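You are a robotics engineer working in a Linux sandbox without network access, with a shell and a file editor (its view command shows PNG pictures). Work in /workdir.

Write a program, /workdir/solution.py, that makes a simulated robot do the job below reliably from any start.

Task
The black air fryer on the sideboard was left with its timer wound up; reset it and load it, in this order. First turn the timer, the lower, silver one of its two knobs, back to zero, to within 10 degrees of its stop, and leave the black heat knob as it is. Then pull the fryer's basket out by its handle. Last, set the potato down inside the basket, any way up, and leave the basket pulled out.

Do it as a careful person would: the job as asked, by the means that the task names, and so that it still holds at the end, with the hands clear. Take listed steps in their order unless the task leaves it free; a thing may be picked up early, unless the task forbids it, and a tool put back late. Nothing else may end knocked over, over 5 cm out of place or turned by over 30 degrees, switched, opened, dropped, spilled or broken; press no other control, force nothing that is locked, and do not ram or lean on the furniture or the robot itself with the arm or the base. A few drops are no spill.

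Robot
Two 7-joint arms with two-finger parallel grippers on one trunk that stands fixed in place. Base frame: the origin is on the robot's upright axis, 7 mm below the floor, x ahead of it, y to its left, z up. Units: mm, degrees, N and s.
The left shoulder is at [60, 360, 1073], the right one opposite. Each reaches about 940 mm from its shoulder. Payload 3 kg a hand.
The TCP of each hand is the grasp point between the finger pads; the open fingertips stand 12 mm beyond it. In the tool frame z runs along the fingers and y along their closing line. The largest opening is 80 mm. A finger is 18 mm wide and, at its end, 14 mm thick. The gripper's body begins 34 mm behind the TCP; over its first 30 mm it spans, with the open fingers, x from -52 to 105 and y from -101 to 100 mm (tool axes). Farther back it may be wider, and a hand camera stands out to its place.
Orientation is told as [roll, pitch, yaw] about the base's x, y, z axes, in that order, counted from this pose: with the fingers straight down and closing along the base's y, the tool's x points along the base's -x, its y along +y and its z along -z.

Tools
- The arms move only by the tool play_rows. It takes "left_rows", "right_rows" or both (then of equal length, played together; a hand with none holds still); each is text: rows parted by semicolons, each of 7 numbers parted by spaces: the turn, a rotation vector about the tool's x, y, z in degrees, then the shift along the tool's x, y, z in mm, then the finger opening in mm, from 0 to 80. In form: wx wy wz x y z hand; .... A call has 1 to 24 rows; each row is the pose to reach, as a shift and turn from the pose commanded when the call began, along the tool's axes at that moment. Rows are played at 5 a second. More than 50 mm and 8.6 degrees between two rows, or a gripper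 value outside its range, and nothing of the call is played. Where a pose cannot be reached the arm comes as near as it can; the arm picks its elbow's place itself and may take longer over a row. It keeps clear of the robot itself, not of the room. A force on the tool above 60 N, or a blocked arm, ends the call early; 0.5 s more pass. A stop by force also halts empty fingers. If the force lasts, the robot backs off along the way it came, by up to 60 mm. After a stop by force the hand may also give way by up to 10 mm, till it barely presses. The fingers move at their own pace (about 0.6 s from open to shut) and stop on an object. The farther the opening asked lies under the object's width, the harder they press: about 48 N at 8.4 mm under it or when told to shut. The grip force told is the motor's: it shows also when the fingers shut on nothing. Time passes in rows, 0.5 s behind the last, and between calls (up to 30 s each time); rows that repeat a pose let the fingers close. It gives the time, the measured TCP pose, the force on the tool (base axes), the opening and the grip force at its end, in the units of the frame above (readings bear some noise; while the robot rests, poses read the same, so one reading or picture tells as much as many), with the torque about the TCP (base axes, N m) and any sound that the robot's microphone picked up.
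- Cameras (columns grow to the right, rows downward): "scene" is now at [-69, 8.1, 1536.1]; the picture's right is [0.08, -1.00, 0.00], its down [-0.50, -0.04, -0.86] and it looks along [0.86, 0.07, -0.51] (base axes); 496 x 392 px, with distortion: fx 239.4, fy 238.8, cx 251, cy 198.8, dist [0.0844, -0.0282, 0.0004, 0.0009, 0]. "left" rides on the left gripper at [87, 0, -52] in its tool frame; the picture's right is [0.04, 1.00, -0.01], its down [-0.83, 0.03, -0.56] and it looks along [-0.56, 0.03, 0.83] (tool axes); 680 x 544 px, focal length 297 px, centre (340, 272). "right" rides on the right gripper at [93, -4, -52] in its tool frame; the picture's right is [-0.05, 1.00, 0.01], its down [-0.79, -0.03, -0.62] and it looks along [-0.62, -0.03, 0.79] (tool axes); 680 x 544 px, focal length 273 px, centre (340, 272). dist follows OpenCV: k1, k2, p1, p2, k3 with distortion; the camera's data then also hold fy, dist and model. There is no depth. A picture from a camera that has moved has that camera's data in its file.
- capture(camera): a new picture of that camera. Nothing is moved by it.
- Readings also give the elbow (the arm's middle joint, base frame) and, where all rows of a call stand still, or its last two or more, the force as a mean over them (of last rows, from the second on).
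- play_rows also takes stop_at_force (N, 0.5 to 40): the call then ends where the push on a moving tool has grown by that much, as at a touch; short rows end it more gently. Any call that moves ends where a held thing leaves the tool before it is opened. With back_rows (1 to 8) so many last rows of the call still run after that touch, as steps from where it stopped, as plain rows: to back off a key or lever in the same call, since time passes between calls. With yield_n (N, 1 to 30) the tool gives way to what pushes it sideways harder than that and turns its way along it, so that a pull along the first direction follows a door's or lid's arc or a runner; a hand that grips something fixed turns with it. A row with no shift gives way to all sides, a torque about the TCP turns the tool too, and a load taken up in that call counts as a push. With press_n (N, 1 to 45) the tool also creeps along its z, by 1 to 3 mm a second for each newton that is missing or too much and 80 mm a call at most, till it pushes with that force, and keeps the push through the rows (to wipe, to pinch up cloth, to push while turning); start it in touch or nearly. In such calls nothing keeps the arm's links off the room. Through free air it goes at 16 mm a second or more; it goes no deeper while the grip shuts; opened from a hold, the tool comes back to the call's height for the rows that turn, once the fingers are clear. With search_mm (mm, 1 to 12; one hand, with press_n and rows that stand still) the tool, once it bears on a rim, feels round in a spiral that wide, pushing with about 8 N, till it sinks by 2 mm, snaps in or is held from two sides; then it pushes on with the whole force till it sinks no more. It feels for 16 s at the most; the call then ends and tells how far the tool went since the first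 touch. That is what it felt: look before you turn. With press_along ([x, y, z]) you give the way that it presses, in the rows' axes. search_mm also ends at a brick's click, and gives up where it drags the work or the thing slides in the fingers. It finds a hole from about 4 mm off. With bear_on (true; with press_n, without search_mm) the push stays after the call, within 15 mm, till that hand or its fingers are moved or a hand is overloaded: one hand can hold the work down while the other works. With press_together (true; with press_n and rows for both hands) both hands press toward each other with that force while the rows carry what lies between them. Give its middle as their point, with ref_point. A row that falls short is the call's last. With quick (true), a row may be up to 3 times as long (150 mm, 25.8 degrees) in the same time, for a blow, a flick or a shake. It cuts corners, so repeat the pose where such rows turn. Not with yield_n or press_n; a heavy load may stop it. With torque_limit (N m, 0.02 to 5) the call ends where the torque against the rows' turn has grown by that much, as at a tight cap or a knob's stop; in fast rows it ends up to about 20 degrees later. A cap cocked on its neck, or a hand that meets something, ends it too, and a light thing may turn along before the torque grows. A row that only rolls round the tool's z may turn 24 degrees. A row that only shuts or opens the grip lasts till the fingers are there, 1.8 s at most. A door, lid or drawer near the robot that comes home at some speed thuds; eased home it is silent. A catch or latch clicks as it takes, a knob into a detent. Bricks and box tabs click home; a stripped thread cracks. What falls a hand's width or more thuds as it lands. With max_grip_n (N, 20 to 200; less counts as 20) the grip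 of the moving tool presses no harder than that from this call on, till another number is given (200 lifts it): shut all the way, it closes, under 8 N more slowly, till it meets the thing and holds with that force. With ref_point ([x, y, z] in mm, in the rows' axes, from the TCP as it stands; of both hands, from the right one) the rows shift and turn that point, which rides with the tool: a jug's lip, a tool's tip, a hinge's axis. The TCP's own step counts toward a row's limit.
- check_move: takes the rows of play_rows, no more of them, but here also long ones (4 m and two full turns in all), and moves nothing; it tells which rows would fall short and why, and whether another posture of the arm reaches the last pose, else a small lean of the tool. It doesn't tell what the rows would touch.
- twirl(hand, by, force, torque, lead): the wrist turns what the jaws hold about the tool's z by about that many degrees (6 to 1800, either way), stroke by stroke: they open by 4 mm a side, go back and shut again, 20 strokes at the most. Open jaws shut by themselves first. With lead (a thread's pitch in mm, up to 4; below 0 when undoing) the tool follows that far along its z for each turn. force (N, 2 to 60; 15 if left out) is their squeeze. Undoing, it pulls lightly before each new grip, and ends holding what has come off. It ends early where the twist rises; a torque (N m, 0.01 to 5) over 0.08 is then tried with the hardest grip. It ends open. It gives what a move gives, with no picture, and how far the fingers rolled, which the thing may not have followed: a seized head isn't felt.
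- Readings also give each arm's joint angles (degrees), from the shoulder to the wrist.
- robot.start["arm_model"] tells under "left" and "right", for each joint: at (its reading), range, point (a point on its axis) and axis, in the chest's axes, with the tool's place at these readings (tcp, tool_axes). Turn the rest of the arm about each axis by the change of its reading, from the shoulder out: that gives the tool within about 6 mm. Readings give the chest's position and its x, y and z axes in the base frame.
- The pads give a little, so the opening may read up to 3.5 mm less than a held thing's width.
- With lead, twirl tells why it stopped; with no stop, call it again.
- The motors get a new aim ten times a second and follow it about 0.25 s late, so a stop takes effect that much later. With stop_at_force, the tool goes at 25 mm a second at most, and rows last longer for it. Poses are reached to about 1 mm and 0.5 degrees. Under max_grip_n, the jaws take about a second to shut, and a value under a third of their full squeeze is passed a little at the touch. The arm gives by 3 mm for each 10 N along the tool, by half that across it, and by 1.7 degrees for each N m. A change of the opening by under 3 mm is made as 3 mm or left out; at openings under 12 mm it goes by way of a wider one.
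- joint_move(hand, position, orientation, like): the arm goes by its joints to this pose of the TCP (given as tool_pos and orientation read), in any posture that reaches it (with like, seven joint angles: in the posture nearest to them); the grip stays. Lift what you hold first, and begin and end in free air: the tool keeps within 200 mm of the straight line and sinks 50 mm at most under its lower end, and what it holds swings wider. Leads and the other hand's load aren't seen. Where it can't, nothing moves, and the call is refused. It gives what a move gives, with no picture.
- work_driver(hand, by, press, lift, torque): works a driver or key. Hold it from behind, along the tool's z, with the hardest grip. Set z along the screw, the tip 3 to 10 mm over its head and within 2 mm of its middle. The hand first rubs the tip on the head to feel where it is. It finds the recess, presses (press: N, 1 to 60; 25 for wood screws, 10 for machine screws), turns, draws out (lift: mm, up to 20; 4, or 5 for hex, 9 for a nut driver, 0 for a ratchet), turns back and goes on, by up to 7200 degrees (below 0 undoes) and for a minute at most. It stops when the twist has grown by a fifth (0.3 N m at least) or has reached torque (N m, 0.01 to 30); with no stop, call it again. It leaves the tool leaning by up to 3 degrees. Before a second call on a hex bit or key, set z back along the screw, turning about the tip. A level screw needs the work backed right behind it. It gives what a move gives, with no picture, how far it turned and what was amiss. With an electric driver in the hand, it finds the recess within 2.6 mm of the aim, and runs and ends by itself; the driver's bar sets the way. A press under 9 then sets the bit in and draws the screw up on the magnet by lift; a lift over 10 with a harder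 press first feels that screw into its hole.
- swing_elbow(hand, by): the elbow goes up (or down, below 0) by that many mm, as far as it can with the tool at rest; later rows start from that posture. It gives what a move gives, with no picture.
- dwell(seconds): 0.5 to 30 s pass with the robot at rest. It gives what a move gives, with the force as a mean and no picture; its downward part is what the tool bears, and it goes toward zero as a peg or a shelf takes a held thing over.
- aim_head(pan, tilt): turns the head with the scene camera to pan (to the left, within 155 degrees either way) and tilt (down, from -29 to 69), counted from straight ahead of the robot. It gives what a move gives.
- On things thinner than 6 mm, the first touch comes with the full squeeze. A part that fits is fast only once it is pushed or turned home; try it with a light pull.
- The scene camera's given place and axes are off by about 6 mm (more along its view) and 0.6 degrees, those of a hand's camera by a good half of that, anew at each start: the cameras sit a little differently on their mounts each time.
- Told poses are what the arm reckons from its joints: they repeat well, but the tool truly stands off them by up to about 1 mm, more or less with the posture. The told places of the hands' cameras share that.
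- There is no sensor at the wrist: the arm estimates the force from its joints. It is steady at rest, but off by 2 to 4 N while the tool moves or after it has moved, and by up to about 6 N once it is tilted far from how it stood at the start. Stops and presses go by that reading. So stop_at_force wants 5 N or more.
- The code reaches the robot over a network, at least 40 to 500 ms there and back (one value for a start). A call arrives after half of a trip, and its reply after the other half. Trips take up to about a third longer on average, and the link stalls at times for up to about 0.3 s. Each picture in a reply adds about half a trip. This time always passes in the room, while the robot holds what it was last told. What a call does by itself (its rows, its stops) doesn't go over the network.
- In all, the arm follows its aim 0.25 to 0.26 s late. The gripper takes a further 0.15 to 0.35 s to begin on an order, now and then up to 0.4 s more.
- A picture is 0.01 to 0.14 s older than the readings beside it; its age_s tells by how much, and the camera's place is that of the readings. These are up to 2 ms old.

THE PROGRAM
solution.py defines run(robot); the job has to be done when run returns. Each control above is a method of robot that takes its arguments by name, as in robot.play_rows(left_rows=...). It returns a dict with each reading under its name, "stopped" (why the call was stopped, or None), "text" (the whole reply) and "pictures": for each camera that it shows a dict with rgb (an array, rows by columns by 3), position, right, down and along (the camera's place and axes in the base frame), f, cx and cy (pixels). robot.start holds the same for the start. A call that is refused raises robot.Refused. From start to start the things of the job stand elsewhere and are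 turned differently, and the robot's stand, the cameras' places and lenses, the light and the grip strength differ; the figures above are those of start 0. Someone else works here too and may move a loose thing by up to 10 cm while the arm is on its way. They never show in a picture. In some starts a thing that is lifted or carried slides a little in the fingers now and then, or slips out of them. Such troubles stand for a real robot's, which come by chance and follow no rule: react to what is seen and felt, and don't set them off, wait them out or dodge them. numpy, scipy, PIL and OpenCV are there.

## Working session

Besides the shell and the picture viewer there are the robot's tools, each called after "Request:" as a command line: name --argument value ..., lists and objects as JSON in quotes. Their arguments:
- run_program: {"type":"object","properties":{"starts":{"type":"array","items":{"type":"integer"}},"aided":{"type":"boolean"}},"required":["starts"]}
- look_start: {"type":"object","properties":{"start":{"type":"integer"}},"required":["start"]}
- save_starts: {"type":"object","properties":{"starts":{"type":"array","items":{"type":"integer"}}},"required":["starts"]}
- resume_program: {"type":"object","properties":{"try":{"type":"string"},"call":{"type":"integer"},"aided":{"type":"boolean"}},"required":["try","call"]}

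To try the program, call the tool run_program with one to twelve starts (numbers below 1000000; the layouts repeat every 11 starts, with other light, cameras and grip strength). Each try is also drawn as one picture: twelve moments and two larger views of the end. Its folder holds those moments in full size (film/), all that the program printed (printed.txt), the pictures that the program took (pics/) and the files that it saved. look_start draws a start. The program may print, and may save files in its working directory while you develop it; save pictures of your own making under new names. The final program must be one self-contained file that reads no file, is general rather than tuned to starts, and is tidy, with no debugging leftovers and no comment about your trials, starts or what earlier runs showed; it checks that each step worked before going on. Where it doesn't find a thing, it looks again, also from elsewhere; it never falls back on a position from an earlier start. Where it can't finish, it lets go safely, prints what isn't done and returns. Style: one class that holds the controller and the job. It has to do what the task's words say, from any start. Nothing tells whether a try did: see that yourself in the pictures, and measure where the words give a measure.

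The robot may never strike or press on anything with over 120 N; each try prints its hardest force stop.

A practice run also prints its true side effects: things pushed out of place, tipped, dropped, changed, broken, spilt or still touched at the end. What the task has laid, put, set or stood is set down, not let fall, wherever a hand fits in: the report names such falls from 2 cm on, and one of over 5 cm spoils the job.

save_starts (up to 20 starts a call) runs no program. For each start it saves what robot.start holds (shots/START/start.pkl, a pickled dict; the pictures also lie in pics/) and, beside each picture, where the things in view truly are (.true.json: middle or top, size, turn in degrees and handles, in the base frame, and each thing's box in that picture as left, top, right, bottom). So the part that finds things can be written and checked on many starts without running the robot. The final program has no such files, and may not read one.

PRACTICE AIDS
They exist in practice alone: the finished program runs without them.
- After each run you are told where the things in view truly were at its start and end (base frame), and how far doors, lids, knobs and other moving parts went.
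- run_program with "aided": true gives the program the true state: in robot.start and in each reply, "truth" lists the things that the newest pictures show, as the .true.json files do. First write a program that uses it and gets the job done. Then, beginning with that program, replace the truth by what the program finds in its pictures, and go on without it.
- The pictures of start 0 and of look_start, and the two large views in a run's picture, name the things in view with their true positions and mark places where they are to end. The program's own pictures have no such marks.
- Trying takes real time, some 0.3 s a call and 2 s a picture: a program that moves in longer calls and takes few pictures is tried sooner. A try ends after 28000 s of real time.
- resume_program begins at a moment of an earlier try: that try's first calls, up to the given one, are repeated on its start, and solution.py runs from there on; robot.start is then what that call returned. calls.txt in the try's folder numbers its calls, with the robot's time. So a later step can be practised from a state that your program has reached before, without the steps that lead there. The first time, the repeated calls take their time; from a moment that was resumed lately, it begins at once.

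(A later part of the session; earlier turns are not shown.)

```bash
cd /workdir && wc -l dev/core.py dev/tail.py && sed -n 1,420p dev/core.py
```

```text
  846 dev/core.py
   34 dev/tail.py
  880 total
"""Turn the air fryer's timer to zero, pull its basket out and set the potato down in it.

The left hand does the work. Places are told in the fryer's frame: its origin is the middle of
the timer knob, x runs into the fryer, y to the left and z up (mm). A hand pose has six numbers:
the TCP's place, the fingers' lean from straight down toward +x and toward +y, and the spin about
the upright that comes before the lean, 0 being camera toward +x (degrees).
"""
import cv2
import numpy as np
from scipy import ndimage
from scipy.optimize import least_squares
from scipy.spatial.transform import Rotation

UP = np.array([0.0, 0.0, 1.0])

# The robot, in the base frame.
SHOULDER = np.array([60.0, 360.0, 1073.0])
ARM_SPAN = 717.0  # from the shoulder to the wrist's middle, at the most
WRIST_BACK, WRIST_OUT, WRIST_RADIUS = 207.0, 88.0, 49.0
RIGHT_HAND_REST = np.array([270.0, -360.0, 1350.0])
LEVEL_POSTURE = [30, 25, 10, 110, -125, 60, -30]
MOUNT_DOUBT = np.array([2.5, 2.5, 3.5, 0.3, 0.3, 0.3])

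# The fryer's build, in its own frame.
TIMER_FACE = -8.6
TIMER_WIDTH = 34.0
HANDLE = np.array([-35.0, 0.0, -118.0])
HANDLE_WIDTH = 30.0
TRAVEL = 200.0
TUB_RIM = -73.0
TUB_FLOOR = -181.0
WORKTOP = -215.0

# Heights over what the potato lies on.
POTATO_MIDDLE = 21.0
GRASP_HEIGHT = 25.0
LONGEST_DROP = 30.0  # where the hand gets no deeper

# Hand poses from which the camera sees the fryer's panel, and the worktop beside the fryer.
FRONT_VIEW = [-220, 30, 20, 89, 12, 8]
PANEL_VIEW = [-130, 0, 70, 65, 6, 5]
ROLLED_VIEWS = [[-130, -50, 10, 85, 31, 95], [-130, 20, 10, 85, -7, -80]]
WORKTOP_VIEWS = [[-160, 240, 55, 20, 0, 0], [-160, 0, 55, 25, 0, 0], [-200, 300, 120, 30, 20, 35]]

# The hand fits into the open basket only along its diagonal, with the camera in the near corner.
ENTRY = np.array([[-61.5, 4.5, -15, 31, 2.5, 136], [-42.5, 6.5, -65, 28.5, 4, 132], [-27.5, 6.5, -95, 32, 7.5, 139],
                  [-24, 7.5, -118, 31.5, 5, 141.5], [-31.5, 0, -140, 24.5, 1.5, 137], [-41, -0.5, -162, 14.5, 1, 136.5]])


def turned(yaw):
    """Matrices of turns about the upright."""
    return Rotation.from_rotvec(np.multiply.outer(yaw, UP), degrees=True).as_matrix()


def tool_axes(poses):
    """The tool's axes, as columns, at these hand poses."""
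    flat = np.reshape(poses, (-1, 6))
    lean = Rotation.from_rotvec(flat[:, [4, 3, 5]] * [1, -1, 0], degrees=True).as_matrix()
    return (lean @ turned(flat[:, 5]) * [1, -1, -1]).reshape(np.shape(poses)[:-1] + (3, 3))


def shifted(poses, by):
    poses = np.array(poses, float)
    poses[..., :3] += by
    return poses


def backed(poses, by):
    """The poses drawn back along the fingers."""
    return shifted(poses, -tool_axes(poses)[..., 2] * by)


def level(place, roll=0.0):
    """The pose with the fingers toward the fryer and the camera on top, rolled clockwise."""
    return np.array([*place, 90.0, 0.0, -roll])


def search(score, mean, cover, rounds=8, count=100):
    """Cross-entropy search for the vector with the best score; gives both."""
    chance = np.random.default_rng(0)
    mean = np.array(mean, float)
    best = mean
    for _ in range(rounds):
        tries = np.vstack([best, chance.multivariate_normal(mean, cover, count)])
        scores = score(tries)
        elite = tries[np.argsort(-scores)[:count // 8]]
        cover = 0.6 * (elite - mean).T @ (elite - mean) / len(elite) + 0.25 * cover
        best, mean = elite[0], elite.mean(0)
    return best, scores.max()


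def box_edges(low, high, step=15):
    """Points along the edges of a box."""
    lines = [np.linspace(a, b, int(np.ceil((b - a) / step)) + 1) for a, b in zip(low, high)]
    points = np.stack(np.meshgrid(*lines), -1).reshape(-1, 3)
    return points[((points == low) | (points == high)).sum(1) >= 2]


def ring(count):
    angles = np.arange(count) * 2 * np.pi / count
    return np.column_stack([np.cos(angles), np.sin(angles)])


def remounted(picture, mount):
    """The picture with its camera shifted and turned in the camera's own axes."""
    axes = np.column_stack([picture["right"], picture["down"], picture["along"]])
    right, down, along = (axes @ Rotation.from_rotvec(mount[3:], degrees=True).as_matrix()).T
    return dict(picture, position=picture["position"] + axes @ mount[:3], right=right, down=down, along=along)


def project(picture, points):
    """Pixels of points in the base frame."""
    rays = points - picture["position"]
    depth = np.maximum(rays @ picture["along"], 1.0)
    x, y = rays @ picture["right"] / depth, rays @ picture["down"] / depth
    if "dist" in picture:
        k1, k2, p1, p2, k3 = picture["dist"]
        square = np.minimum(x * x + y * y, 2.5)
        gain = 1 + square * (k1 + square * (k2 + square * k3)) + 2 * (p1 * y + p2 * x)
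        x, y = x * gain + p2 * square, y * gain + p1 * square
    return np.stack([x * picture["f"] + picture["cx"], y * picture.get("fy", picture["f"]) + picture["cy"]], -1)


def sample(image, pixels):
    """The image's values at a table of pixels; NaN outside it."""
    pixels = np.clip(pixels, -9, 9999).astype(np.float32)
    return cv2.remap(image, pixels, None, cv2.INTER_LINEAR, borderValue=(np.nan,) * 4)


def prepared(picture):
    """The picture with smoothed layers: grey, its logarithm, and the log ratios R/G and G/B."""
    rgb = cv2.GaussianBlur(picture["rgb"].astype(np.float32), (0, 0), 0.7)
    grey = rgb.mean(2)
    return dict(picture, grey=grey, shade=np.log(grey + 25), tint=-np.diff(np.log(rgb + 12), axis=2))


class FryerJob:
    """The controller and the job. A step that cannot be done raises RuntimeError."""

    def __init__(self, robot):
        self.robot = robot
        self.state = dict(robot.start)
        self.fryer = np.zeros(4)  # the timer's place and the fryer's yaw, base frame
        self.mount = np.zeros(6)  # how the left camera sits off its told place
        self.white = np.zeros(2)  # the tint of the silver knob in the left camera
        self.opening = 80.0
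        self.carrying = False
        self.basket_out = False
        self.timer_zeroed = False
        self.loaded = False
        self.neighbours = []  # blocks that stand out beside the fryer
        self.free_spot = None  # the middle of the free stretch of worktop
        place, axes = self.tool()
        camera = robot.start["pictures"]["left"]
        self.camera_place = (camera["position"] - place) @ axes
        self.camera_axes = np.array([camera["right"], camera["down"], camera["along"]]) @ axes

    # ---------------------------------------------------------------- the job

    def run(self):
        try:
            self.rest_right_hand()
            self.find_fryer()
            self.zero_timer()
            self.survey_worktop()
            self.load()
        except (RuntimeError, self.robot.Refused) as trouble:
            print(f"Cannot go on: {trouble}")
        try:
            self.withdraw()
        except (RuntimeError, self.robot.Refused) as trouble:
            print(f"The hand may not be clear: {trouble}")
        steps = {"turning the timer to zero": self.timer_zeroed,
                 "pulling the basket out": self.basket_out,
                 "setting the potato in the basket": self.loaded}
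        missing = [step for step, done in steps.items() if not done]
        print("Not done: " + ", ".join(missing) if missing else "Done: " + ", ".join(steps))

    def rest_right_hand(self):
        """Draw the idle hand in toward the trunk, then aside."""
        place = self.tool("right")[0]
        inward = np.r_[place[:2] * RIGHT_HAND_REST[0] / place[0], RIGHT_HAND_REST[2]]
        for goal in (inward, RIGHT_HAND_REST):
            place, axes = self.tool("right")
            shifts = np.linspace(0, (goal - place) @ axes, int(np.linalg.norm(goal - place) / 35) + 2)[1:]
            if self.play([[0, 0, 0, *shift, 80] for shift in shifts], "right"):
                raise RuntimeError("the right hand met something")

    def find_fryer(self):
        """Find the fryer from afar, then measure its place and the camera's seat from close by."""
        pictures = [prepared(picture) for picture in self.robot.start["pictures"].values()]
        guess = self.spot_fryer(pictures)
        for pan in (0, 40, -40, 80, None):
            self.aim_camera(guess[:3])
            pictures += [self.capture("scene"), self.capture("left")]
            guess = self.spot_fryer(pictures[-2:], guess)
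            likeness = [self.likeness(picture, guess[None])[0] for picture in pictures]
            if likeness[-1] > 0.55 and max(likeness[:-1]) > 0.6 and max(likeness) > 0.82:
                break
            if pan is None:
                raise RuntimeError("the air fryer is not to be seen")
            self.go([350, 420 + pan, 1330, 0, 0, 180])
            self.call("aim_head", pan=pan, tilt=32)
            pictures = [self.capture("scene"), self.capture("left")]
            guess = self.spot_fryer(pictures)
        self.fryer = guess
        self.face_fryer()
        views = [self.capture("left")]
        self.fit_fryer(views)
        for pose in (ROLLED_VIEWS[0], PANEL_VIEW, ROLLED_VIEWS[1]):
            self.go(pose)
            views.append(self.capture("left"))
        self.fit_fryer(views, with_mount=True)

    def zero_timer(self):
        """Turn the timer back in strokes short enough to keep the hand off the handle."""
        self.go(level([-60, 0, 0], 30))
        angle = self.read_timer()
        squeeze, torque = 25, 0.35
        for _ in range(10):
            if angle < 4:
                break
            stroke = min(angle + 1, 66)
            self.go(level([-30, 0, 0], stroke / 2), grip=50)
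            if self.move(level([-6, 0, 0], stroke / 2), step=5, stop_at_force=8):
                self.go(level([-100, 0, 0]))
                self.recheck_fryer()
                continue
            if abs(self.shut(squeeze) - TIMER_WIDTH) < 6:
                rolls = np.linspace(0, -stroke, int(stroke / 3) + 2)[1:]
                self.play([[0, 0, roll, 0, 0, 0, 0] for roll in rolls], torque_limit=torque)
            self.open(50)
            self.go(backed(self.pose(), 35), step=15)
            before, angle = angle, self.read_timer()
            if before - angle < stroke / 2:
                squeeze, torque = min(squeeze + 15, 70), min(torque + 0.25, 1.1)
        self.go(level([-120, 0, 20]), grip=80)
        self.timer_zeroed = angle < 8
        if not self.timer_zeroed:
            raise RuntimeError(f"the timer still stands at {angle:.0f} degrees")

    def load(self):
        """Look at the potato and do the next thing that is due, until it is seen in the basket.

        A potato that is in the basket's way, or that could not be taken well with the basket
        out, is first set aside on the free stretch of the worktop.
        """
        for _ in range(16):
            outline = self.find_potato()
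            middle = outline.mean(0)
            if self.basket_out and np.abs(middle - [150 - TRAVEL, 0]).max() < 90:
                self.loaded = True
                return
            in_the_way = np.abs(outline[:, 1]).min() < 125
            aside = np.linalg.norm(middle - self.free_spot) < 30
            grasp, sure = self.plan_grasp(outline, basket_out=True)
            ready = grasp is not None and (sure or aside)
            if ready and not self.basket_out and not in_the_way:
                self.slide_basket(out=True)
                continue
            if not self.basket_out:
                grasp, _ = self.plan_grasp(outline, basket_out=False)
                if grasp is None:
                    raise RuntimeError("the hand has no room to take the potato")
            if grasp is None:
                self.slide_basket(out=False)
            elif self.pick(grasp, outline):
                if ready and self.basket_out:
                    self.set_in_basket(grasp)
                else:
                    self.set_aside(grasp, outline)
        raise RuntimeError("the potato did not get into the basket")

    def slide_basket(self, out):
        """Pull the basket out to its stop, or ease it back in, by its handle."""
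        handle = HANDLE - [TRAVEL * self.basket_out, 0, 0]
        self.travel([-220, 120, 70, 20, 0, 0])
        self.face_fryer()
        self.recheck_fryer()
        self.go(level([handle[0] - 65, 0, 45]), level(handle - [65, 0, 0]), level(handle - [35, 0, 0]), grip=60)
        self.move(level(handle), step=5, stop_at_force=8)
        if abs(self.shut(60) - HANDLE_WIDTH) > 6:
            raise RuntimeError("the fingers did not find the basket's handle")
        start, way = self.pose(), np.array([-1.0 if out else 1.0, 0, 0])
        self.move(shifted(start, way * (TRAVEL - 26)), step=8, stop_at_force=40, yield_n=8)
        self.move(shifted(self.pose(), way * 32), step=2, stop_at_force=7)
        end = self.tool()[0]
        held = self.state["left_gripper_width"] > HANDLE_WIDTH - 6
        self.open(60)
        clear = backed(self.pose(), 45)
        self.go(clear, shifted(clear, 160 * UP), grip=80)
        self.basket_out = True
        self.recheck_fryer()
        pulled = HANDLE[0] - self.to_fryer(end)[0]
        self.basket_out = pulled > TRAVEL - 30
        if not held or self.basket_out != out:
            raise RuntimeError(f"the basket stuck {pulled:.0f} mm out")

    def pick(self, grasp, outline):
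        """Take the potato, if it still lies where it was seen, and lift it a little."""
        self.travel(backed(grasp, 65), grip=80)
        seen = self.spot_potato(self.look())
        if seen is None or np.linalg.norm(seen.mean(0) - outline.mean(0)) > 12:
            return False
        self.move(grasp, step=5, stop_at_force=6)
        if self.pose()[2] < grasp[2] + 6 and self.shut(40) > 30:
            self.carrying = True
            self.move(shifted(backed(grasp, 15), 10 * UP), step=8)
            if self.holds():
                return True
        self.open(80)
        self.go(backed(grasp, 65), step=15)
        return False

    def set_aside(self, grasp, outline):
        """Set the held potato down on the free stretch, as it lay but pointing at the wall."""
        length = np.linalg.svd(outline - outline.mean(0), full_matrices=False)[2][0]
        turns = np.arange(-180.0, 181.0, 10.0)
        flat = turned(turns)[:, :2, :2]
        places = np.tile([*self.free_spot, grasp[2]], (len(turns), 1))
        poses = np.column_stack([places, flat @ grasp[3:5], grasp[5] + turns])
        ease = np.minimum(self.ease(shifted(poses, 25 * UP)), 14)
        goal = poses[np.argmax(3 * ease + 10 * np.abs(flat @ length)[:, 0] - np.abs(turns) / 40)]
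        self.travel(shifted(goal, 25 * UP))
        if self.holds():
            self.move(shifted(goal, -4 * UP), step=3, stop_at_force=5)
        self.release()
        self.go(backed(self.pose(), 65), step=15)

    def set_in_basket(self, grasp):
        """Lower the held potato onto the basket's floor, let go and come out the same way."""
        for _ in range(2):
            path = self.plan_entry()
            self.travel(path[0])
            if not self.holds():
                return
            self.call("dwell", seconds=0.5)
            self.move(*path[1:], step=5, stop_at_force=6)
            height = self.pose()[2]
            if not self.holds() or height - TUB_FLOOR < grasp[2] - WORKTOP + LONGEST_DROP:
                self.release()
            self.go(*[pose for pose in path[:0:-1] if pose[2] > height + 3], path[0], step=10)
            if not self.carrying:
                return
            self.recheck_fryer()
        raise RuntimeError("the hand does not get down into the basket")

    def withdraw(self):
        """Set down what is held, let go and take the hand away from the things."""
        if self.holds():
            over_worktop = np.array([*self.free_spot, WORKTOP + 60, 20, 0, 0])
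            self.travel(over_worktop)
            self.move(shifted(over_worktop, -42 * UP), step=3, stop_at_force=5)
        if self.opening < 80:
            self.release()
            self.move(backed(self.pose(), 50), step=5, stop_at_force=10)
        if self.fryer.any():
            self.travel([-230, 200, 150, 10, 0, 0], grip=80)

    # ---------------------------------------------------------------- moving

    def call(self, control, **arguments):
        reply = getattr(self.robot, control)(**arguments)
        self.state.update(reply)
        return reply

    def play(self, rows, hand="left", **options):
        """Play rows; gives why they were stopped, or None."""
        text = ";".join(" ".join(f"{value:.2f}" for value in row) for row in rows)
        return self.call("play_rows", **{hand + "_rows": text}, **options)["stopped"]

    def to_base(self, points):
        return np.asarray(points) @ turned(self.fryer[3]).T + self.fryer[:3]

    def to_fryer(self, points):
        return (points - self.fryer[:3]) @ turned(self.fryer[3])

    def tool(self, hand="left"):
        """The measured place and axes of a tool, base frame."""
        turn = Rotation.from_euler("xyz", self.state[hand + "_orientation"], degrees=True)
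        return np.array(self.state[hand + "_tool_pos"]), turn.as_matrix() * [-1, 1, -1]

    def pose(self):
        """The left hand's measured pose."""
        place, axes = self.tool()
        axes = turned(-self.fryer[3]) @ axes
        side = max(np.hypot(*axes[:2, 2]), 1e-9)
        lean = axes[:2, 2] / side * np.degrees(np.arctan2(side, -axes[2, 2]))
        x, y, _ = axes[:, 0] @ tool_axes([0, 0, 0, *lean, 0])
        return np.array([*self.to_fryer(place), *lean, (100 - np.degrees(np.arctan2(y, x))) % 360 - 100])

    def move(self, *goals, grip=None, step=35, **options):
        """Take the hand through poses at `step` mm a row; gives why it was stopped, or None."""
        if grip is not None:
            self.opening = grip
        path = [self.pose()]
        for goal in goals:
            way = goal - path[-1]
            turn = np.hypot(*way[3:5]) + abs(way[5])
            count = max(np.linalg.norm(way[:3]) / step, turn / min(8, step / 2))
            path.extend(np.linspace(path[-1], goal, int(count) + 2)[1:])
        path = np.array(path + path[-1:])
        axes = tool_axes(path)
        for first in range(0, len(path) - 1, 24):
            rows = slice(first + 1, first + 25)
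            turns = Rotation.from_matrix(axes[first].T @ axes[rows]).as_rotvec(degrees=True)
            shifts = (path[rows, :3] - path[first, :3]) @ axes[first]
            stopped = self.play(np.column_stack([turns, shifts, np.full(len(turns), self.opening)]), **options)
            if stopped:
                return stopped
        return None

    def go(self, *goals, **options):
        """Move through free air and make sure of arriving, unless the potato is lost on the way."""
        stopped = self.move(*goals, **options)
        if self.carrying and not self.holds():
            return
        if np.linalg.norm((self.pose() - goals[-1])[:3]) > 15:
            raise RuntimeError(stopped or "a place is out of the arm's reach")
```

```bash
cd /workdir && sed -n 420,900p dev/core.py
```

```text
    def travel(self, goal, **options):
        """Go to a pose by a way that keeps the hand off the things."""
        self.go(*self.plan_route(np.array(goal, float)), step=25, **options)

    def face_fryer(self):
        """Bring the hand level before the fryer, in the posture that suits knob and handle."""
        axes = turned(self.fryer[3]) @ tool_axes(FRONT_VIEW)
        orientation = Rotation.from_matrix(axes * [-1, 1, -1]).as_euler("xyz", degrees=True)
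        reply = self.call("joint_move", hand="left", position=self.to_base(FRONT_VIEW[:3]).tolist(),
                          orientation=orientation.tolist(), like=LEVEL_POSTURE)
        if reply["stopped"]:
            raise RuntimeError(reply["stopped"])

    def aim_camera(self, target):
        """Turn the hand where it is, so that its camera looks toward a place."""
        place = self.pose()[:3]
        way = target - place
        bearing = np.clip(np.arctan2(way[1], way[0]), -0.9, 0.9)
        lean = np.clip(np.degrees(np.arctan2(np.hypot(*way[:2]) + 100, -way[2])) - 34, 0, 35)
        self.move([*place, lean * np.cos(bearing), lean * np.sin(bearing), 180 + np.degrees(bearing)])

    def shut(self, force):
        """Shut the fingers; gives the width of what they hold."""
        self.opening = 0
        self.play([[0] * 7] * 5, max_grip_n=force)
        return self.state["left_gripper_width"]

    def open(self, width):
        self.opening, self.carrying = min(width, 80), False
        self.play([[0, 0, 0, 0, 0, 0, self.opening]] * 3)

    def release(self):
        self.open(self.state["left_gripper_width"] + 18)

    def holds(self):
        """Whether the potato is still between the fingers."""
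        if self.carrying and self.state["stopped"]:
            self.call("dwell", seconds=1.0)
        self.carrying = self.carrying and self.state["left_gripper_width"] > 20
        return self.carrying

    # ---------------------------------------------------------------- planning

    def hand_points(self):
        """Points on the hand, its camera and what is carried, tool frame."""
        bottom = np.array([[12, -100, -35], [18, 0, -34], [12, 100, -35]])
        top = np.array([[18, -91, -97], [31, 0, -100], [27, 94, -99]])
        plug = np.array([[4, -101, -124]])
        edges = [(bottom[:2], bottom[1:]), (top[:2], top[1:]), (bottom, top), (bottom[:1], plug), (top[:1], plug)]
        shell = np.vstack([np.linspace(start, end, 9).reshape(-1, 3) for start, end in edges])
        finger = np.vstack([box_edges([-9, 40, -6], [9, 54, 12], 20), box_edges([-10, 50, -34], [10, 66, -24], 20)])
        camera = Rotation.from_euler("y", -38, degrees=True).apply(box_edges([-26, -13, 0], [0, 13, 30], 10))
        parts = [shell, shell * [-1, 1, 1], finger, finger * [1, -1, 1], camera + [110, 0, -69],
                 box_edges([-52, -15, -82], [-30, 15, -45], 20), box_edges([35, -13, -88], [75, 13, -58], 20),
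                 box_edges([40, -32, -150], [88, 32, -118], 32) @ turned(45.0).T]
        if self.carrying:
            parts += [np.c_[ring(8) * [42, 30], np.zeros(8)], np.c_[ring(8) * [28, 18], np.full(8, 28)]]
        return np.vstack(parts)

    def wrist(self, poses):
        """The wrist's middle, and the way from the tool's axis to it, which is toward the shoulder."""
        along = tool_axes(poses)[..., 2]
        on_axis = poses[..., :3] - WRIST_BACK * along
        way = np.cross(along, np.cross(self.to_fryer(SHOULDER) - on_axis, along))
        return on_axis + WRIST_OUT * way, way

    def wrist_balls(self, poses):
        """The middles of balls that fill the wrist and the end of the forearm."""
        along = tool_axes(poses)[..., 2]
        middle, way = self.wrist(poses)
        return np.stack([poses[..., :3] - back * along for back in (135, 170, 205, 245)]
                        + [middle + side * np.cross(way, along) for side in (-10, 20, 50, 80)], axis=-1)

    def blocks(self, basket_out):
        """What the hand must keep off: (low corner, high corner, corner radius, hollow)."""
        out = TRAVEL * basket_out
        return [([48 - out, -90, -185], [252 - out, 90, TUB_RIM], 27, True),  # tub
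                ([22 - out, -110, -185], [44 - out, 110, -43], 0, False),  # basket's front
                ([-45 - out, -15, -164], [22 - out, 15, -62], 0, False),  # handle
                ([19, -126, -36], [300, 126, 130], 85, False),  # body
                ([13, -40, -34], [30, 40, 100], 0, False),  # panel
                ([-12, -20, -20], [15, 20, 81], 0, False),  # knobs, with a margin
                ([15, 115, WORKTOP], [400, 1000, 130], 0, False),  # the row that the fryer stands in
                ([15, -400, WORKTOP], [400, -115, 130], 0, False)] + self.neighbours

    def clearances(self, poses, basket_out):
        """How far each part of hand and wrist is from the things; the worktop counts as 10 mm lower."""
        balls = self.wrist_balls(poses)
        points = np.concatenate([balls, tool_axes(poses) @ self.hand_points().T + poses[..., :3, None]], axis=-1)
        x, y, z = np.moveaxis(points.astype(np.float32), -2, 0)
        gaps = z - WORKTOP + 10
        for low, high, radius, hollow in self.blocks(basket_out):
            dx = np.maximum(low[0] - x, x - high[0]) + radius
            dy = np.maximum(low[1] - y, y - high[1]) + radius
            dz = np.maximum(low[2] - z, z - high[2])
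            side = np.where((dx > 0) & (dy > 0), np.sqrt(dx * dx + dy * dy), np.maximum(dx, dy)) - radius
            if hollow:
                side = np.abs(side - 9) - 9
            corner = (side > 0) & (dz > 0)
            gaps = np.minimum(gaps, np.where(corner, np.sqrt(side * side + dz * dz), np.maximum(side, dz)))
        gaps[..., :balls.shape[-1]] -= WRIST_RADIUS
        return gaps

    def room(self, poses, basket_out):
        return self.clearances(poses, basket_out).min(-1)

    def reach(self, poses):
        """About how many mm the arm has to spare in stretching, folding and rolling its wrist."""
        middle, way = self.wrist(poses)
        span = np.linalg.norm(middle - self.to_fryer(SHOULDER), axis=-1)
        x, y, _ = np.moveaxis(np.einsum("...i,...ij->...j", way, tool_axes(poses)), -1, 0)
        roll = poses[..., 5] - 360 + (np.degrees(np.arctan2(y, x)) - poses[..., 5]) % 360
        spare = [ARM_SPAN - span, span - 260, 2 * (roll + 206), 2 * (100 - roll), 2 * (165 - np.abs(poses[..., 5] - 80))]
        return np.min(spare, axis=0)

    def ease(self, poses, basket_out=None):
        """The hand's room at these poses, less what the arm lacks in reach."""
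        basket_out = self.basket_out if basket_out is None else basket_out
        return self.room(poses, basket_out) + np.minimum(self.reach(poses), 0)

    def plan_route(self, goal):
        """Poses that lead to the goal: straight if there is room, else by two places between
        which the hand turns. A load is kept low and over the worktop."""
        start = self.pose()
        wanted = min(20, self.room(np.array([start, goal]), self.basket_out).min() - 1)
        if self.room(np.linspace(start, goal, 40), self.basket_out).min() >= wanted:
            return [goal]

        def corners(vias):
            poses = np.tile([start, start, goal, goal], (len(vias), 1, 1))
            poses[:, 1:3, :3] = vias.reshape(-1, 2, 3)
            return poses

        def along(poses, counts):
            return np.concatenate([np.linspace(poses[:, leg], poses[:, leg + 1], count, axis=1)
                                   for leg, count in enumerate(counts)], axis=1)

        def score(vias):
            poses = corners(vias)
            path = along(poses, (8, 14, 8))
            lack = np.maximum(wanted - self.room(path, self.basket_out), 0) - np.minimum(self.reach(path) + 10, 0)
            cost = np.linalg.norm(np.diff(poses[..., :3], axis=1), axis=2).sum(1) / 50
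            if self.carrying:
                cost += np.maximum(self.free_spot[0] - poses[:, 1:3, 0], 0).sum(1) / 20 + poses[:, 1, 2] / 100
            return -lack.max(1) - lack.mean(1) - cost

        hub = [*self.free_spot, max(start[2], goal[2])] if self.free_spot is not None else FRONT_VIEW[:3]
        high = [[min(pose[0], -120), pose[1], max(pose[2], 0)] for pose in (start, goal)]
        for seed in (np.r_[hub[:2], start[2], hub[:2], goal[2]], np.r_[hub, hub], np.ravel(high)):
            poses = corners(search(score, seed, np.eye(6) * 35 ** 2, rounds=7, count=48)[0][None])
            if self.room(along(poses, (30, 50, 30)), self.basket_out).min() >= min(wanted - 2, 8):
                return poses[0, 1:]
        raise RuntimeError("there is no free way for the hand")

    def plan_grasp(self, outline, basket_out):
        """The best grasp that the hand has room for, or None, and whether it is a sure one."""
        middle = outline.mean(0)
        tangents = np.roll(outline, -4, 0) - np.roll(outline, 4, 0)
        pitch, tilt = (grid.ravel() for grid in np.meshgrid(np.arange(-40.0, 51, 10), [-14.0, -7, 0, 7, 14]))
        poses, costs = [], []
        for spin in np.arange(-60.0, 241, 5):
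            flat = turned(spin)[:2, :2]
            across, closing = ((outline - middle) @ flat).T
            pad = np.flatnonzero(np.abs(across) < 9)
            ends = pad[[closing[pad].argmin(), closing[pad].argmax()]]
            width = np.ptp(closing[ends])
            if width > 75:
                continue
            sides = [tangents[pad[closing[pad] * side > 0]].sum(0) @ flat for side in (1, -1)]
            slant = sum(np.degrees(np.arctan2(abs(y), abs(x))) ** 2 for x, y in sides)
            place = [*(middle + flat[:, 1] * closing[ends].mean()), WORKTOP + GRASP_HEIGHT]
            leans = np.column_stack([pitch, tilt]) @ flat.T
            grasps = np.column_stack([np.tile(place, (len(leans), 1)), leans, np.full(len(leans), spin)])
            poses.append(shifted(grasps, np.outer(np.maximum(0.9 * np.abs(tilt) - 4, 0), UP)))
            costs.append(slant / 80 + width + (pitch / 12) ** 2 + (tilt / 4) ** 2 + abs(spin - 90) / 100)
        if not poses:
            return None, False
        poses, costs = np.vstack(poses), np.concatenate(costs)
        ease = np.min([self.ease(backed(poses, back), basket_out) for back in (0, 30, 65)], axis=0)
        costs = costs - costs.min() + np.maximum(14 - ease, 0) + 1000 * (ease < 6)
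        best = costs.argmin()
        return (poses[best] if ease[best] >= 6 else None), costs[best] < 7

    def plan_entry(self):
        """The way down into the basket, bent to the arm's reach and as deep as there is room."""
        heights = np.linspace(ENTRY[0, 2], ENTRY[-1, 2], 30)
        guides = np.column_stack([np.interp(-heights, -ENTRY[:, 2], values) for values in ENTRY.T])
        path, bend = [], np.zeros(6)
        for guide in guides:
            def score(poses):
                return np.minimum(self.ease(poses, True), 6) - ((poses - guide - 0.8 * bend) ** 2).sum(1) / 40

            pose = search(score, guide + bend, np.diag([2.0, 2, 0, 1.5, 1.5, 1.5]) ** 2, 10, 80)[0]
            if self.ease(pose, True) < 2:
                break
            path.append(pose)
            bend = pose - guide
        if not path or path[-1][2] > TUB_FLOOR + GRASP_HEIGHT + LONGEST_DROP:
            raise RuntimeError("the hand has no room in the basket")

    # ---------------------------------------------------------------- seeing

    def capture(self, camera):
        return prepared(self.call("capture", camera=camera)["pictures"][camera])

    def look(self):
        """A picture from the left hand, with the camera's seat put right."""
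        return remounted(self.capture("left"), self.mount)

    @staticmethod
    def likeness(picture, fryers):
        """How well (-1 to 1) the picture shows the grey panel with its two knobs at these places."""
        y, z = (grid.ravel() for grid in np.meshgrid(np.arange(-70.0, 71, 7), np.arange(-35.0, 92, 7)))
        face = np.column_stack([np.full(len(y), 17.0), y, z])
        axes = turned(fryers[:, 3])
        eye = np.einsum("ni,nij->nj", picture["position"] - fryers[:, :3], axes)[:, None]
        on_knobs = face[:, 1:] + (eye[..., 1:] - face[:, 1:]) * 20 / np.maximum(17 - eye[..., :1], 1)
        model = 0.42 * np.clip(0.5 + np.minimum(37 + 0.217 * z - np.abs(y), z + 34) / 5, 0, 1)
        for height, shade in ((0, 1.0), (60, 0.2)):
            share = np.clip(0.5 + (17.5 - np.linalg.norm(on_knobs - [0, height], axis=-1)) / 5, 0, 1)
            model = model + share * (shade - model)
        seen = sample(picture["shade"], project(picture, face @ axes.transpose(0, 2, 1) + fryers[:, None, :3]))
        shared = (seen * model).mean(1) - seen.mean(1) * model.mean(1)
        return np.nan_to_num(shared / np.sqrt((seen.var(1) + 0.002) * model.var(1))) * (eye[:, 0, 0] < -50)

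    @staticmethod
    def knob_guesses(picture):
        """Places and yaws that the fryer would have if a bright round spot were its timer."""
        spots = []
        for radius in (2.5, 4, 6.5, 10, 16, 25):
            blob = cv2.GaussianBlur(picture["shade"], (0, 0), radius / 2) - cv2.GaussianBlur(picture["shade"], (0, 0), radius)
            dy, dx = np.gradient(blob)
            (dyy, dxy), dxx = np.gradient(dy), np.gradient(dx, axis=1)
            roundness = -((dxx + dyy) / 2 + np.hypot((dxx - dyy) / 2, dxy)) * radius ** 2
            peaks = np.argwhere(blob == ndimage.maximum_filter(blob, int(2 * radius)))
            spots += [(roundness[row, column], column, row, radius) for row, column in peaks]
        spots = np.array(sorted(spots)[-80:])
        lens = np.array([[picture["f"], 0, picture["cx"]], [0, picture.get("fy", picture["f"]), picture["cy"]], [0, 0, 1]])
        flat = cv2.undistortPoints(spots[:, None, 1:3].copy(), lens, np.array(picture.get("dist", np.zeros(5))))[:, 0]
        rays = picture["along"] + flat @ np.array([picture["right"], picture["down"]])
        depths = TIMER_WIDTH / 2 * picture["f"] / spots[:, 3:] * np.geomspace(0.65, 1.5, 9)
        places = (picture["position"] + rays[:, None] * depths[..., None]).reshape(-1, 3)
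        bearings = np.degrees(np.arctan2(places[:, 1], places[:, 0]))
        return np.vstack([np.column_stack([places, bearings + off]) for off in (-30, -15, 0, 15, 30)])

    def spot_fryer(self, pictures, hint=None):
        """The fryer's place and yaw that suit the pictures best."""
        def score(fryers, views=pictures):
            near = (np.hypot(fryers[:, 0], fryers[:, 1]) < 1200) & (fryers[:, 2] > 700)
            return near * sum(np.maximum(self.likeness(view, fryers), 0) ** 5 for view in views)

        found = [] if hint is None else [search(score, hint, np.diag([15.0, 15, 15, 6]) ** 2)]
        for picture in pictures:
            guesses = self.knob_guesses(picture)
            scores = score(guesses, [picture])
            for _ in range(2):
                guess = guesses[scores.argmax()]
                sight = np.append(guess[:3] - picture["position"], 0)
                found.append(search(score, guess, np.diag([5.0, 5, 5, 8]) ** 2 + np.outer(sight, sight) / 400))
                beside = np.cross(guesses[:, :3] - guess[:3], sight[:3] / np.linalg.norm(sight))
                scores[np.linalg.norm(beside, axis=1) < 30] = -1
        return max(found, key=lambda pair: pair[1])[0]

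    @staticmethod
    def panel_edges():
        """Edge points of knobs and panel: place, outward way, thickness, and 1 if brighter outside."""
        edges = [[-6.7, 16.4 * y, 16.4 * z, 0, y, z, 5.8, -1] for y, z in ring(24)]
        edges += [[-1.8, 18.5 * y, 59.5 + 18.5 * z, 0, y, z, 4.0, 1] for y, z in ring(24)]
        edges += [[15.6 + 0.067 * z, side * (37.0 + 0.217 * z), z, 0, side * 0.98, -0.2, 1.3, -1]
                  for z in np.linspace(-20, 80, 16) for side in (1, -1)]
        edges += [[13.5, y, -34.1, 0, 0, -1, 1.3, -1] for y in np.linspace(-18, 18, 6)]
        edges += [[22.7, y, 99.6, 0, 0, 1, 1.3, -1] for y in np.linspace(-38, 38, 10)]
        return np.array(edges)

    def fit_fryer(self, views, with_mount=False):
        """Fit the fryer's place, and if asked the camera's seat, to the panel's edges in left-hand views."""
        places, outward, thickness, sign = np.split(self.panel_edges(), [3, 6, 7], axis=1)
        lengthwise = np.cross([1, 0, 0], outward)

        def drawn(view, values):
            view, axes = remounted(view, values[4:] if with_mount else self.mount), turned(values[3])
            sight = (view["position"] - values[:3]) @ axes - places
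            rim = places + thickness * [1, 0, 0] * ((sight * outward).sum(1, keepdims=True) > 0)
            pixels = project(view, rim @ axes.T + values[:3])
            normals = (project(view, (rim + lengthwise) @ axes.T + values[:3]) - pixels)[:, ::-1] * [1, -1]
            return pixels, normals / np.linalg.norm(normals, axis=1, keepdims=True)

        def measured(view, values, span):
            pixels, normals = drawn(view, values)
            steps = np.arange(-span, span + 0.1, 0.25)
            grey = sample(view["grey"], pixels[:, None] + normals[:, None] * steps[:, None])
            slope = ndimage.gaussian_filter1d(grey, 3, axis=1, order=1, mode="nearest")
            slope = np.nan_to_num(slope * sign / (grey.mean(1, keepdims=True) + 25))
            offsets = steps[slope.argmax(1), None]
            return pixels + normals * offsets, normals * (slope.max(1, keepdims=True) > 0.006)

        def misses(values):
            return np.concatenate([((drawn(view, values)[0] - pixels) * normals).sum(1)
                                   for view, (pixels, normals) in zip(views, found)])

        def residuals(values):
            return np.r_[misses(values) * weights, values[4:] / MOUNT_DOUBT[:len(values) - 4]]

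        first = remounted(views[0], self.mount)
        if self.likeness(first, self.fryer[None])[0] < 0.75:
            self.fryer = self.spot_fryer([first], self.fryer)
        values = np.r_[self.fryer, self.mount] if with_mount else self.fryer
        for span in (20, 12, 6, 3, 3) if with_mount else (12, 6, 3, 3):
            found = [measured(view, values, span) for view in views]
            weights = 1 / np.hypot(1, 3 * misses(values) / span)
            values = least_squares(residuals, values, loss="soft_l1").x
        errors = np.abs(misses(values))
        if np.mean((errors > 0) & (errors < 1.2)) < 0.6:
            raise RuntimeError("the fryer's panel is not seen where it should be")
        self.fryer = values[:4]
        if with_mount:
            self.mount = values[4:]

    def recheck_fryer(self):
        """Look whether the fryer has shifted, and follow it if so."""
        self.go(PANEL_VIEW)
        before = self.fryer
        self.fit_fryer([self.capture("left")])
        if np.abs(self.fryer - before).max() < 1.2:
            self.fryer = before

    def read_timer(self):
        """The angle of the timer's red mark, clockwise from its zero at the top."""
        picture = self.look()
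        angles = np.radians(np.arange(-45.0, 315.0))
        ways = np.column_stack([0 * angles, -np.sin(angles), np.cos(angles)])
        face = ways[:, None] * np.linspace(7, 13, 7)[:, None] + [TIMER_FACE, 0, 0]
        tint = np.nan_to_num(sample(picture["tint"], project(picture, self.to_base(face))))
        self.white = np.median(tint, axis=(0, 1))
        red = ndimage.gaussian_filter1d(tint[..., 0].mean(1) - self.white[0], 5, mode="wrap")
        if red.max() < 0.08:
            raise RuntimeError("the timer's mark is not to be seen")
        return np.degrees(angles[red.argmax()])

    def from_above(self, picture, layer, xs, ys):
        """A layer of the picture as it maps onto the level of the potato's middle."""
        points = np.stack(np.meshgrid(xs, ys, [WORKTOP + POTATO_MIDDLE], indexing="ij"), -1)[:, :, 0]
        return sample(picture[layer], project(picture, self.to_base(points)))

    def survey_worktop(self):
        """Follow the far edge of the light cloth along the worktop, up to where something covers it."""
        self.go(WORKTOP_VIEWS[0])
        xs, ys = np.arange(0.0, -220, -2), np.arange(120.0, 560, 2)
        shade = self.from_above(self.look(), "shade", xs, ys)
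        light = ndimage.grey_closing(np.nan_to_num(shade), 7) > np.nanpercentile(shade, [10, 80]) @ [0.65, 0.35]
        light = ndimage.binary_opening(light, np.ones((10, 1)))
        edge = np.where(light.any(0), xs[light.argmax(0)], xs[-1])
        slope = np.median((edge[40:] - edge[:-40]) / 80)
        line = slope * ys + np.median(edge - slope * ys)
        covered = ndimage.binary_opening(edge < line - 25, np.ones(12))
        covered &= np.cumsum(~covered[::-1])[::-1] < 10
        end = float(ys[covered.argmax()] if covered.any() else ys[-1])
        front = float(np.median(edge[covered][:20]) if covered.any() else xs[-1])
        self.neighbours = [([front - 3, end - 2, WORKTOP], [400, 1000, 130], 0, False),
                           ([front - 45, end + 50, WORKTOP], [400, 1000, 300], 0, False),
                           ([-400, -600, WORKTOP], [400, -220, 900], 0, False)]
        middle = (110 + end) / 2
        self.free_spot = np.array([np.interp(middle, ys, line) - 60, middle])

    def spot_potato(self, picture):
        """The outline of the best tan patch of a potato's size in the picture, or None."""
        xs, ys = np.arange(-260.0, 120), np.arange(-220.0, 720)
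        tint = self.from_above(picture, "tint", xs, ys) - self.white
        red, yellow = tint[..., 0], tint[..., 1]
        tan = cv2.GaussianBlur(np.minimum(yellow + red / 2, 4 * red + 0.1), (0, 0), 1.0)
        seen = np.isfinite(tan)
        tan = np.nan_to_num(tan)
        cores = ndimage.minimum_filter(tan, 17)
        disc = cv2.getStructuringElement(cv2.MORPH_ELLIPSE, (13, 13))
        for _ in range(6):
            seed = np.unravel_index(cores.argmax(), cores.shape)
            if cores[seed] < 0.2:
                break
            for share in (0.65, 0.82):
                patches = cv2.morphologyEx((tan > share * cores[seed]).astype(np.uint8), cv2.MORPH_OPEN, disc)
                labels = cv2.connectedComponents(patches)[1]
                patch = (labels == labels[seed]).astype(np.uint8)
                border = cv2.dilate(patch, disc) > patch
                contour = cv2.findContours(patch, cv2.RETR_EXTERNAL, cv2.CHAIN_APPROX_NONE)[0][0]
                solid = patch.sum() > 0.85 * cv2.contourArea(cv2.convexHull(contour))
                stands_out = np.median(tan[border & seen]) < cores[seed] - 0.08 if (border & seen).any() else False
                if 1200 < patch.sum() < 8000 and max(cv2.minAreaRect(contour)[1]) < 140 and solid and stands_out:
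                    outline = contour[:, 0, ::-1] + [xs[0], ys[0]]
                    return ndimage.gaussian_filter1d(outline, 2, axis=0, mode="wrap")
            cores[patch > 0] = 0
        return None

    def plan_view(self, target):
        """A pose with the camera as nearly straight over a place as room and reach allow."""
        usual = np.array([target[0] - 65, target[1], 10, 20, 0, 0])

        def score(poses):
            camera = poses[:, :3] + tool_axes(poses) @ self.camera_place
            off = np.linalg.norm(camera[:, :2] - target, axis=1)
            return np.minimum(self.ease(poses), 22) - off / 8 - (((poses - usual)[:, 2:] / [30, 8, 8, 20]) ** 2).sum(1)

        return search(score, usual, np.diag([15.0, 15, 20, 4, 4, 10]) ** 2, 8, 64)[0]

    def find_potato(self):
        """The potato's outline as seen from straight above."""
        if self.opening < 80:
            self.open(80)
        for view in [None] + 2 * WORKTOP_VIEWS:
            if view is not None:
                self.travel(view)
            outline = self.spot_potato(self.look())
            for _ in range(4):
                if outline is None:
                    break
                target = outline.mean(0)
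                self.travel(self.plan_view(target))
                outline = self.spot_potato(self.look())
                if outline is not None and np.linalg.norm(outline.mean(0) - target) < 25:
                    return outline
        raise RuntimeError("the potato is not to be seen on the worktop")


def run(robot):
    FryerJob(robot).run()
```

```bash
cd /workdir && cat dev/tail.py dev/sh.sh dev/off.py dev/o4.py dev/fk.py dev/mont.py; ls runs | tail -20; dev/sh.sh 015_start14 '>> load' 220 | head -60
```

```text
import pickle, time, traceback
np.set_printoptions(precision=1, suppress=True, linewidth=200)
class Dbg(FryerJob):
    n = 0; k = 0
    def log(s, *a): print(*a, file=s.f, flush=True)
    def call(s, control, **kw):
        r = super().call(control, **kw); s.k += 1
        if control == 'capture':
            s.n += 1
            pickle.dump(dict(pic=r['pictures'][kw['camera']], fryer=s.fryer, mount=s.mount, white=s.white, st={k: v for k, v in s.state.items() if k != 'pictures'}), open(f'c{s.n:02d}.pkl', 'wb'))
            s.log(f'  #{s.k} capture c{s.n:02d}')
        else:
            o = {k: v for k, v in kw.items() if 'rows' not in k and control == 'play_rows'}
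            s.log(f'  #{s.k} {control[:5]} t{r["t"]:.0f}', s.pose(), 'F', np.array(r['left_contact_force']) @ turned(s.fryer[3]), 'w', r['left_gripper_width'], 'q', np.array(r['left_joint angles']).round().astype(int), o or '', (r['stopped'] or '')[:110], [k for k in r if 'reach' in k or 'sound' in k] or '')
        return r
def wrap(name):
    def f(s, *a, **k):
        t = time.time(); short = lambda v: (('outline', v.mean(0), np.array(cv2.minAreaRect(v.astype(np.float32))[1])) if isinstance(v, np.ndarray) and v.ndim == 2 and v.shape[1] == 2 else v)
        if name in ACT: s.log('>>', name)
        try: r = getattr(FryerJob, name)(s, *a, **k)
        except Exception as e: s.log('!!', name, repr(e)); raise
        x = ''
        if name == 'fit_fryer': x = (s.fryer, s.mount)
        if name == 'survey_worktop': x = (s.neighbours[0], s.free_spot)
        if name == 'plan_entry': x = s.room(r, True), s.reach(r)
        if name == 'plan_grasp' and r[0] is not None: x = k, s.room(r[0], **k), s.reach(r[0])
        s.log('<<', name, str(short(r[[0, -1]] if name == 'plan_entry' else r)).replace('\n', ''), x, f'{time.time() - t:.1f}s'); return r
    setattr(Dbg, name, f)
ACT = 'find_fryer zero_timer slide_basket pick set_aside set_in_basket withdraw'.split()
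for n in ACT + 'spot_fryer fit_fryer read_timer survey_worktop spot_potato plan_grasp plan_entry plan_route'.split(): wrap(n)
def run(robot):
    j = Dbg(robot); j.f = open('log.txt', 'w'); j.run()
#!/bin/bash
# short log: sh.sh RUN [from-pattern]
sed -n "/${2:-<< survey}/,\$p" /workdir/runs/$1/log.txt | sed '/>> slide_basket/,/<< slide_basket/{/slide_basket\|!!/!d}' | grep -v "capture\|plan_route \[array" | sed -E "s/array|np.float(32|64)|'outline', |stopped in row|\(left hand\): |the force on the tool|'stop_at_force'|basket_out//g; s/ +/ /g; s/ q \[[^]]*\]//" | cut -c1-${3:-135}
import sys,glob,pickle,time; sys.path[:0]=['/workdir','/workdir/dev']
from core import *; from tr import *; from mont import mont,gam
np.set_printoptions(precision=1,suppress=True,linewidth=170)
class Fake:
    Refused=KeyError
    def __init__(s,n): s.start=start(n)
def job(n):
    j=FryerJob(Fake(n)); t=truth(n)['air fryer timer']; j.fryer=np.r_[t['centre'],np.degrees(np.arctan2(t['axis'][1],t['axis'][0]))]; return j
def pk(run): return [pickle.load(open(f,'rb')) for f in sorted(glob.glob(f'/workdir/runs/{run}/c*.pkl'))]
from off import *
names='tub front handle body panel knobs rowL rowR mw mw2 fridge'.split()
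def why(j,p,lim=5.5,out_=True):
    p=np.array(p,float); B=j.blocks(out_); H=j.hand_points(); W=tool_axes(p)@H.T+p[:3,None]; out=[]
    for n,b in zip(names,B):
        j.blocks=lambda o,b=b:[b]; g=j.clearances(p,True); gw,g=g[:8],g[8:]; del j.blocks
        if gw.min()<lim: out.append(f'{n} ball{gw.argmin()} {gw.min():.1f}')
        while g.min()<lim:
            i=g.argmin(); out.append(f'{n} {g[i]:.1f} h{H[i].round().astype(int)} w{W[:,i].round().astype(int)}'); g[np.linalg.norm(H-H[i],axis=1)<40]=99
    return out
from off import *
def fk(st,q,side='left'):
    m=st['arm_model'][side]; J=[dict(point=p,axis=a,at=t) for p,a,t in zip(m['point'],m['axis'],m['at'])]
    R=np.eye(3); t=np.zeros(3); P=[];A=[]
    for jn,a in zip(J,q):
        p=R@np.array(jn['point'])+t; ax=R@np.array(jn['axis']); P.append(p);A.append(ax)
        r=Rotation.from_rotvec(ax*(a-jn['at']),degrees=True).as_matrix(); R=r@R; t=r@(t-p)+p
    C=np.array(st['chest axes']).T; c=np.array(st['chest position'])
    return np.array(P)@C.T+c,np.array(A)@C.T,C@(R@np.array(m['tcp'])+t)+c
if __name__=='__main__':
    st=start(16); j=job(16)
    for q in ([11,48,22,78,-26,32,-184],[11,50,22,77,-27,32,-184],[10,51,24,75,-26,37,-186]):
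        P,A,t=fk(st,q); print(j.to_fryer(t)); print(np.c_[j.to_fryer(P),100*A@turned(j.fryer[3])][3:])
import sys,glob,pickle,numpy as np,cv2
def mont(ims,out,cols=3,w=None):
    H=max(i.shape[0] for i in ims);W=max(i.shape[1] for i in ims); rows=(len(ims)+cols-1)//cols
    M=np.zeros((H*rows,W*cols,3),np.uint8)
    for k,i in enumerate(ims):
        if i.ndim==2: i=np.dstack([i]*3)
        M[k//cols*H:k//cols*H+i.shape[0],k%cols*W:k%cols*W+i.shape[1]]=i
    if w: M=cv2.resize(M,(w,int(M.shape[0]*w/M.shape[1])),interpolation=cv2.INTER_AREA)
    cv2.imwrite(out,M[...,::-1])
def gam(i,g=0.6): return (255*(i/255.)**g).astype(np.uint8)
if __name__=='__main__':
    fs=sys.argv[2:]
    ims=[gam(pickle.load(open(f,'rb'))['pic']['rgb'] if f.endswith('pkl') else cv2.imread(f)[...,::-1],0.7) for f in fs]
    mont(ims,'/workdir/m.png',int(sys.argv[1]),2040 if int(sys.argv[1])>3 else None)
008_start14
008_start15
008_start16
008_start17
008_start18
008_start19
008_start20
008_start21
010_start21
011_start16
012_start14
013_start16
013_start20
013_start22
014_start13
014_start25
015_start12
015_start14
015_start20
015_start22
```

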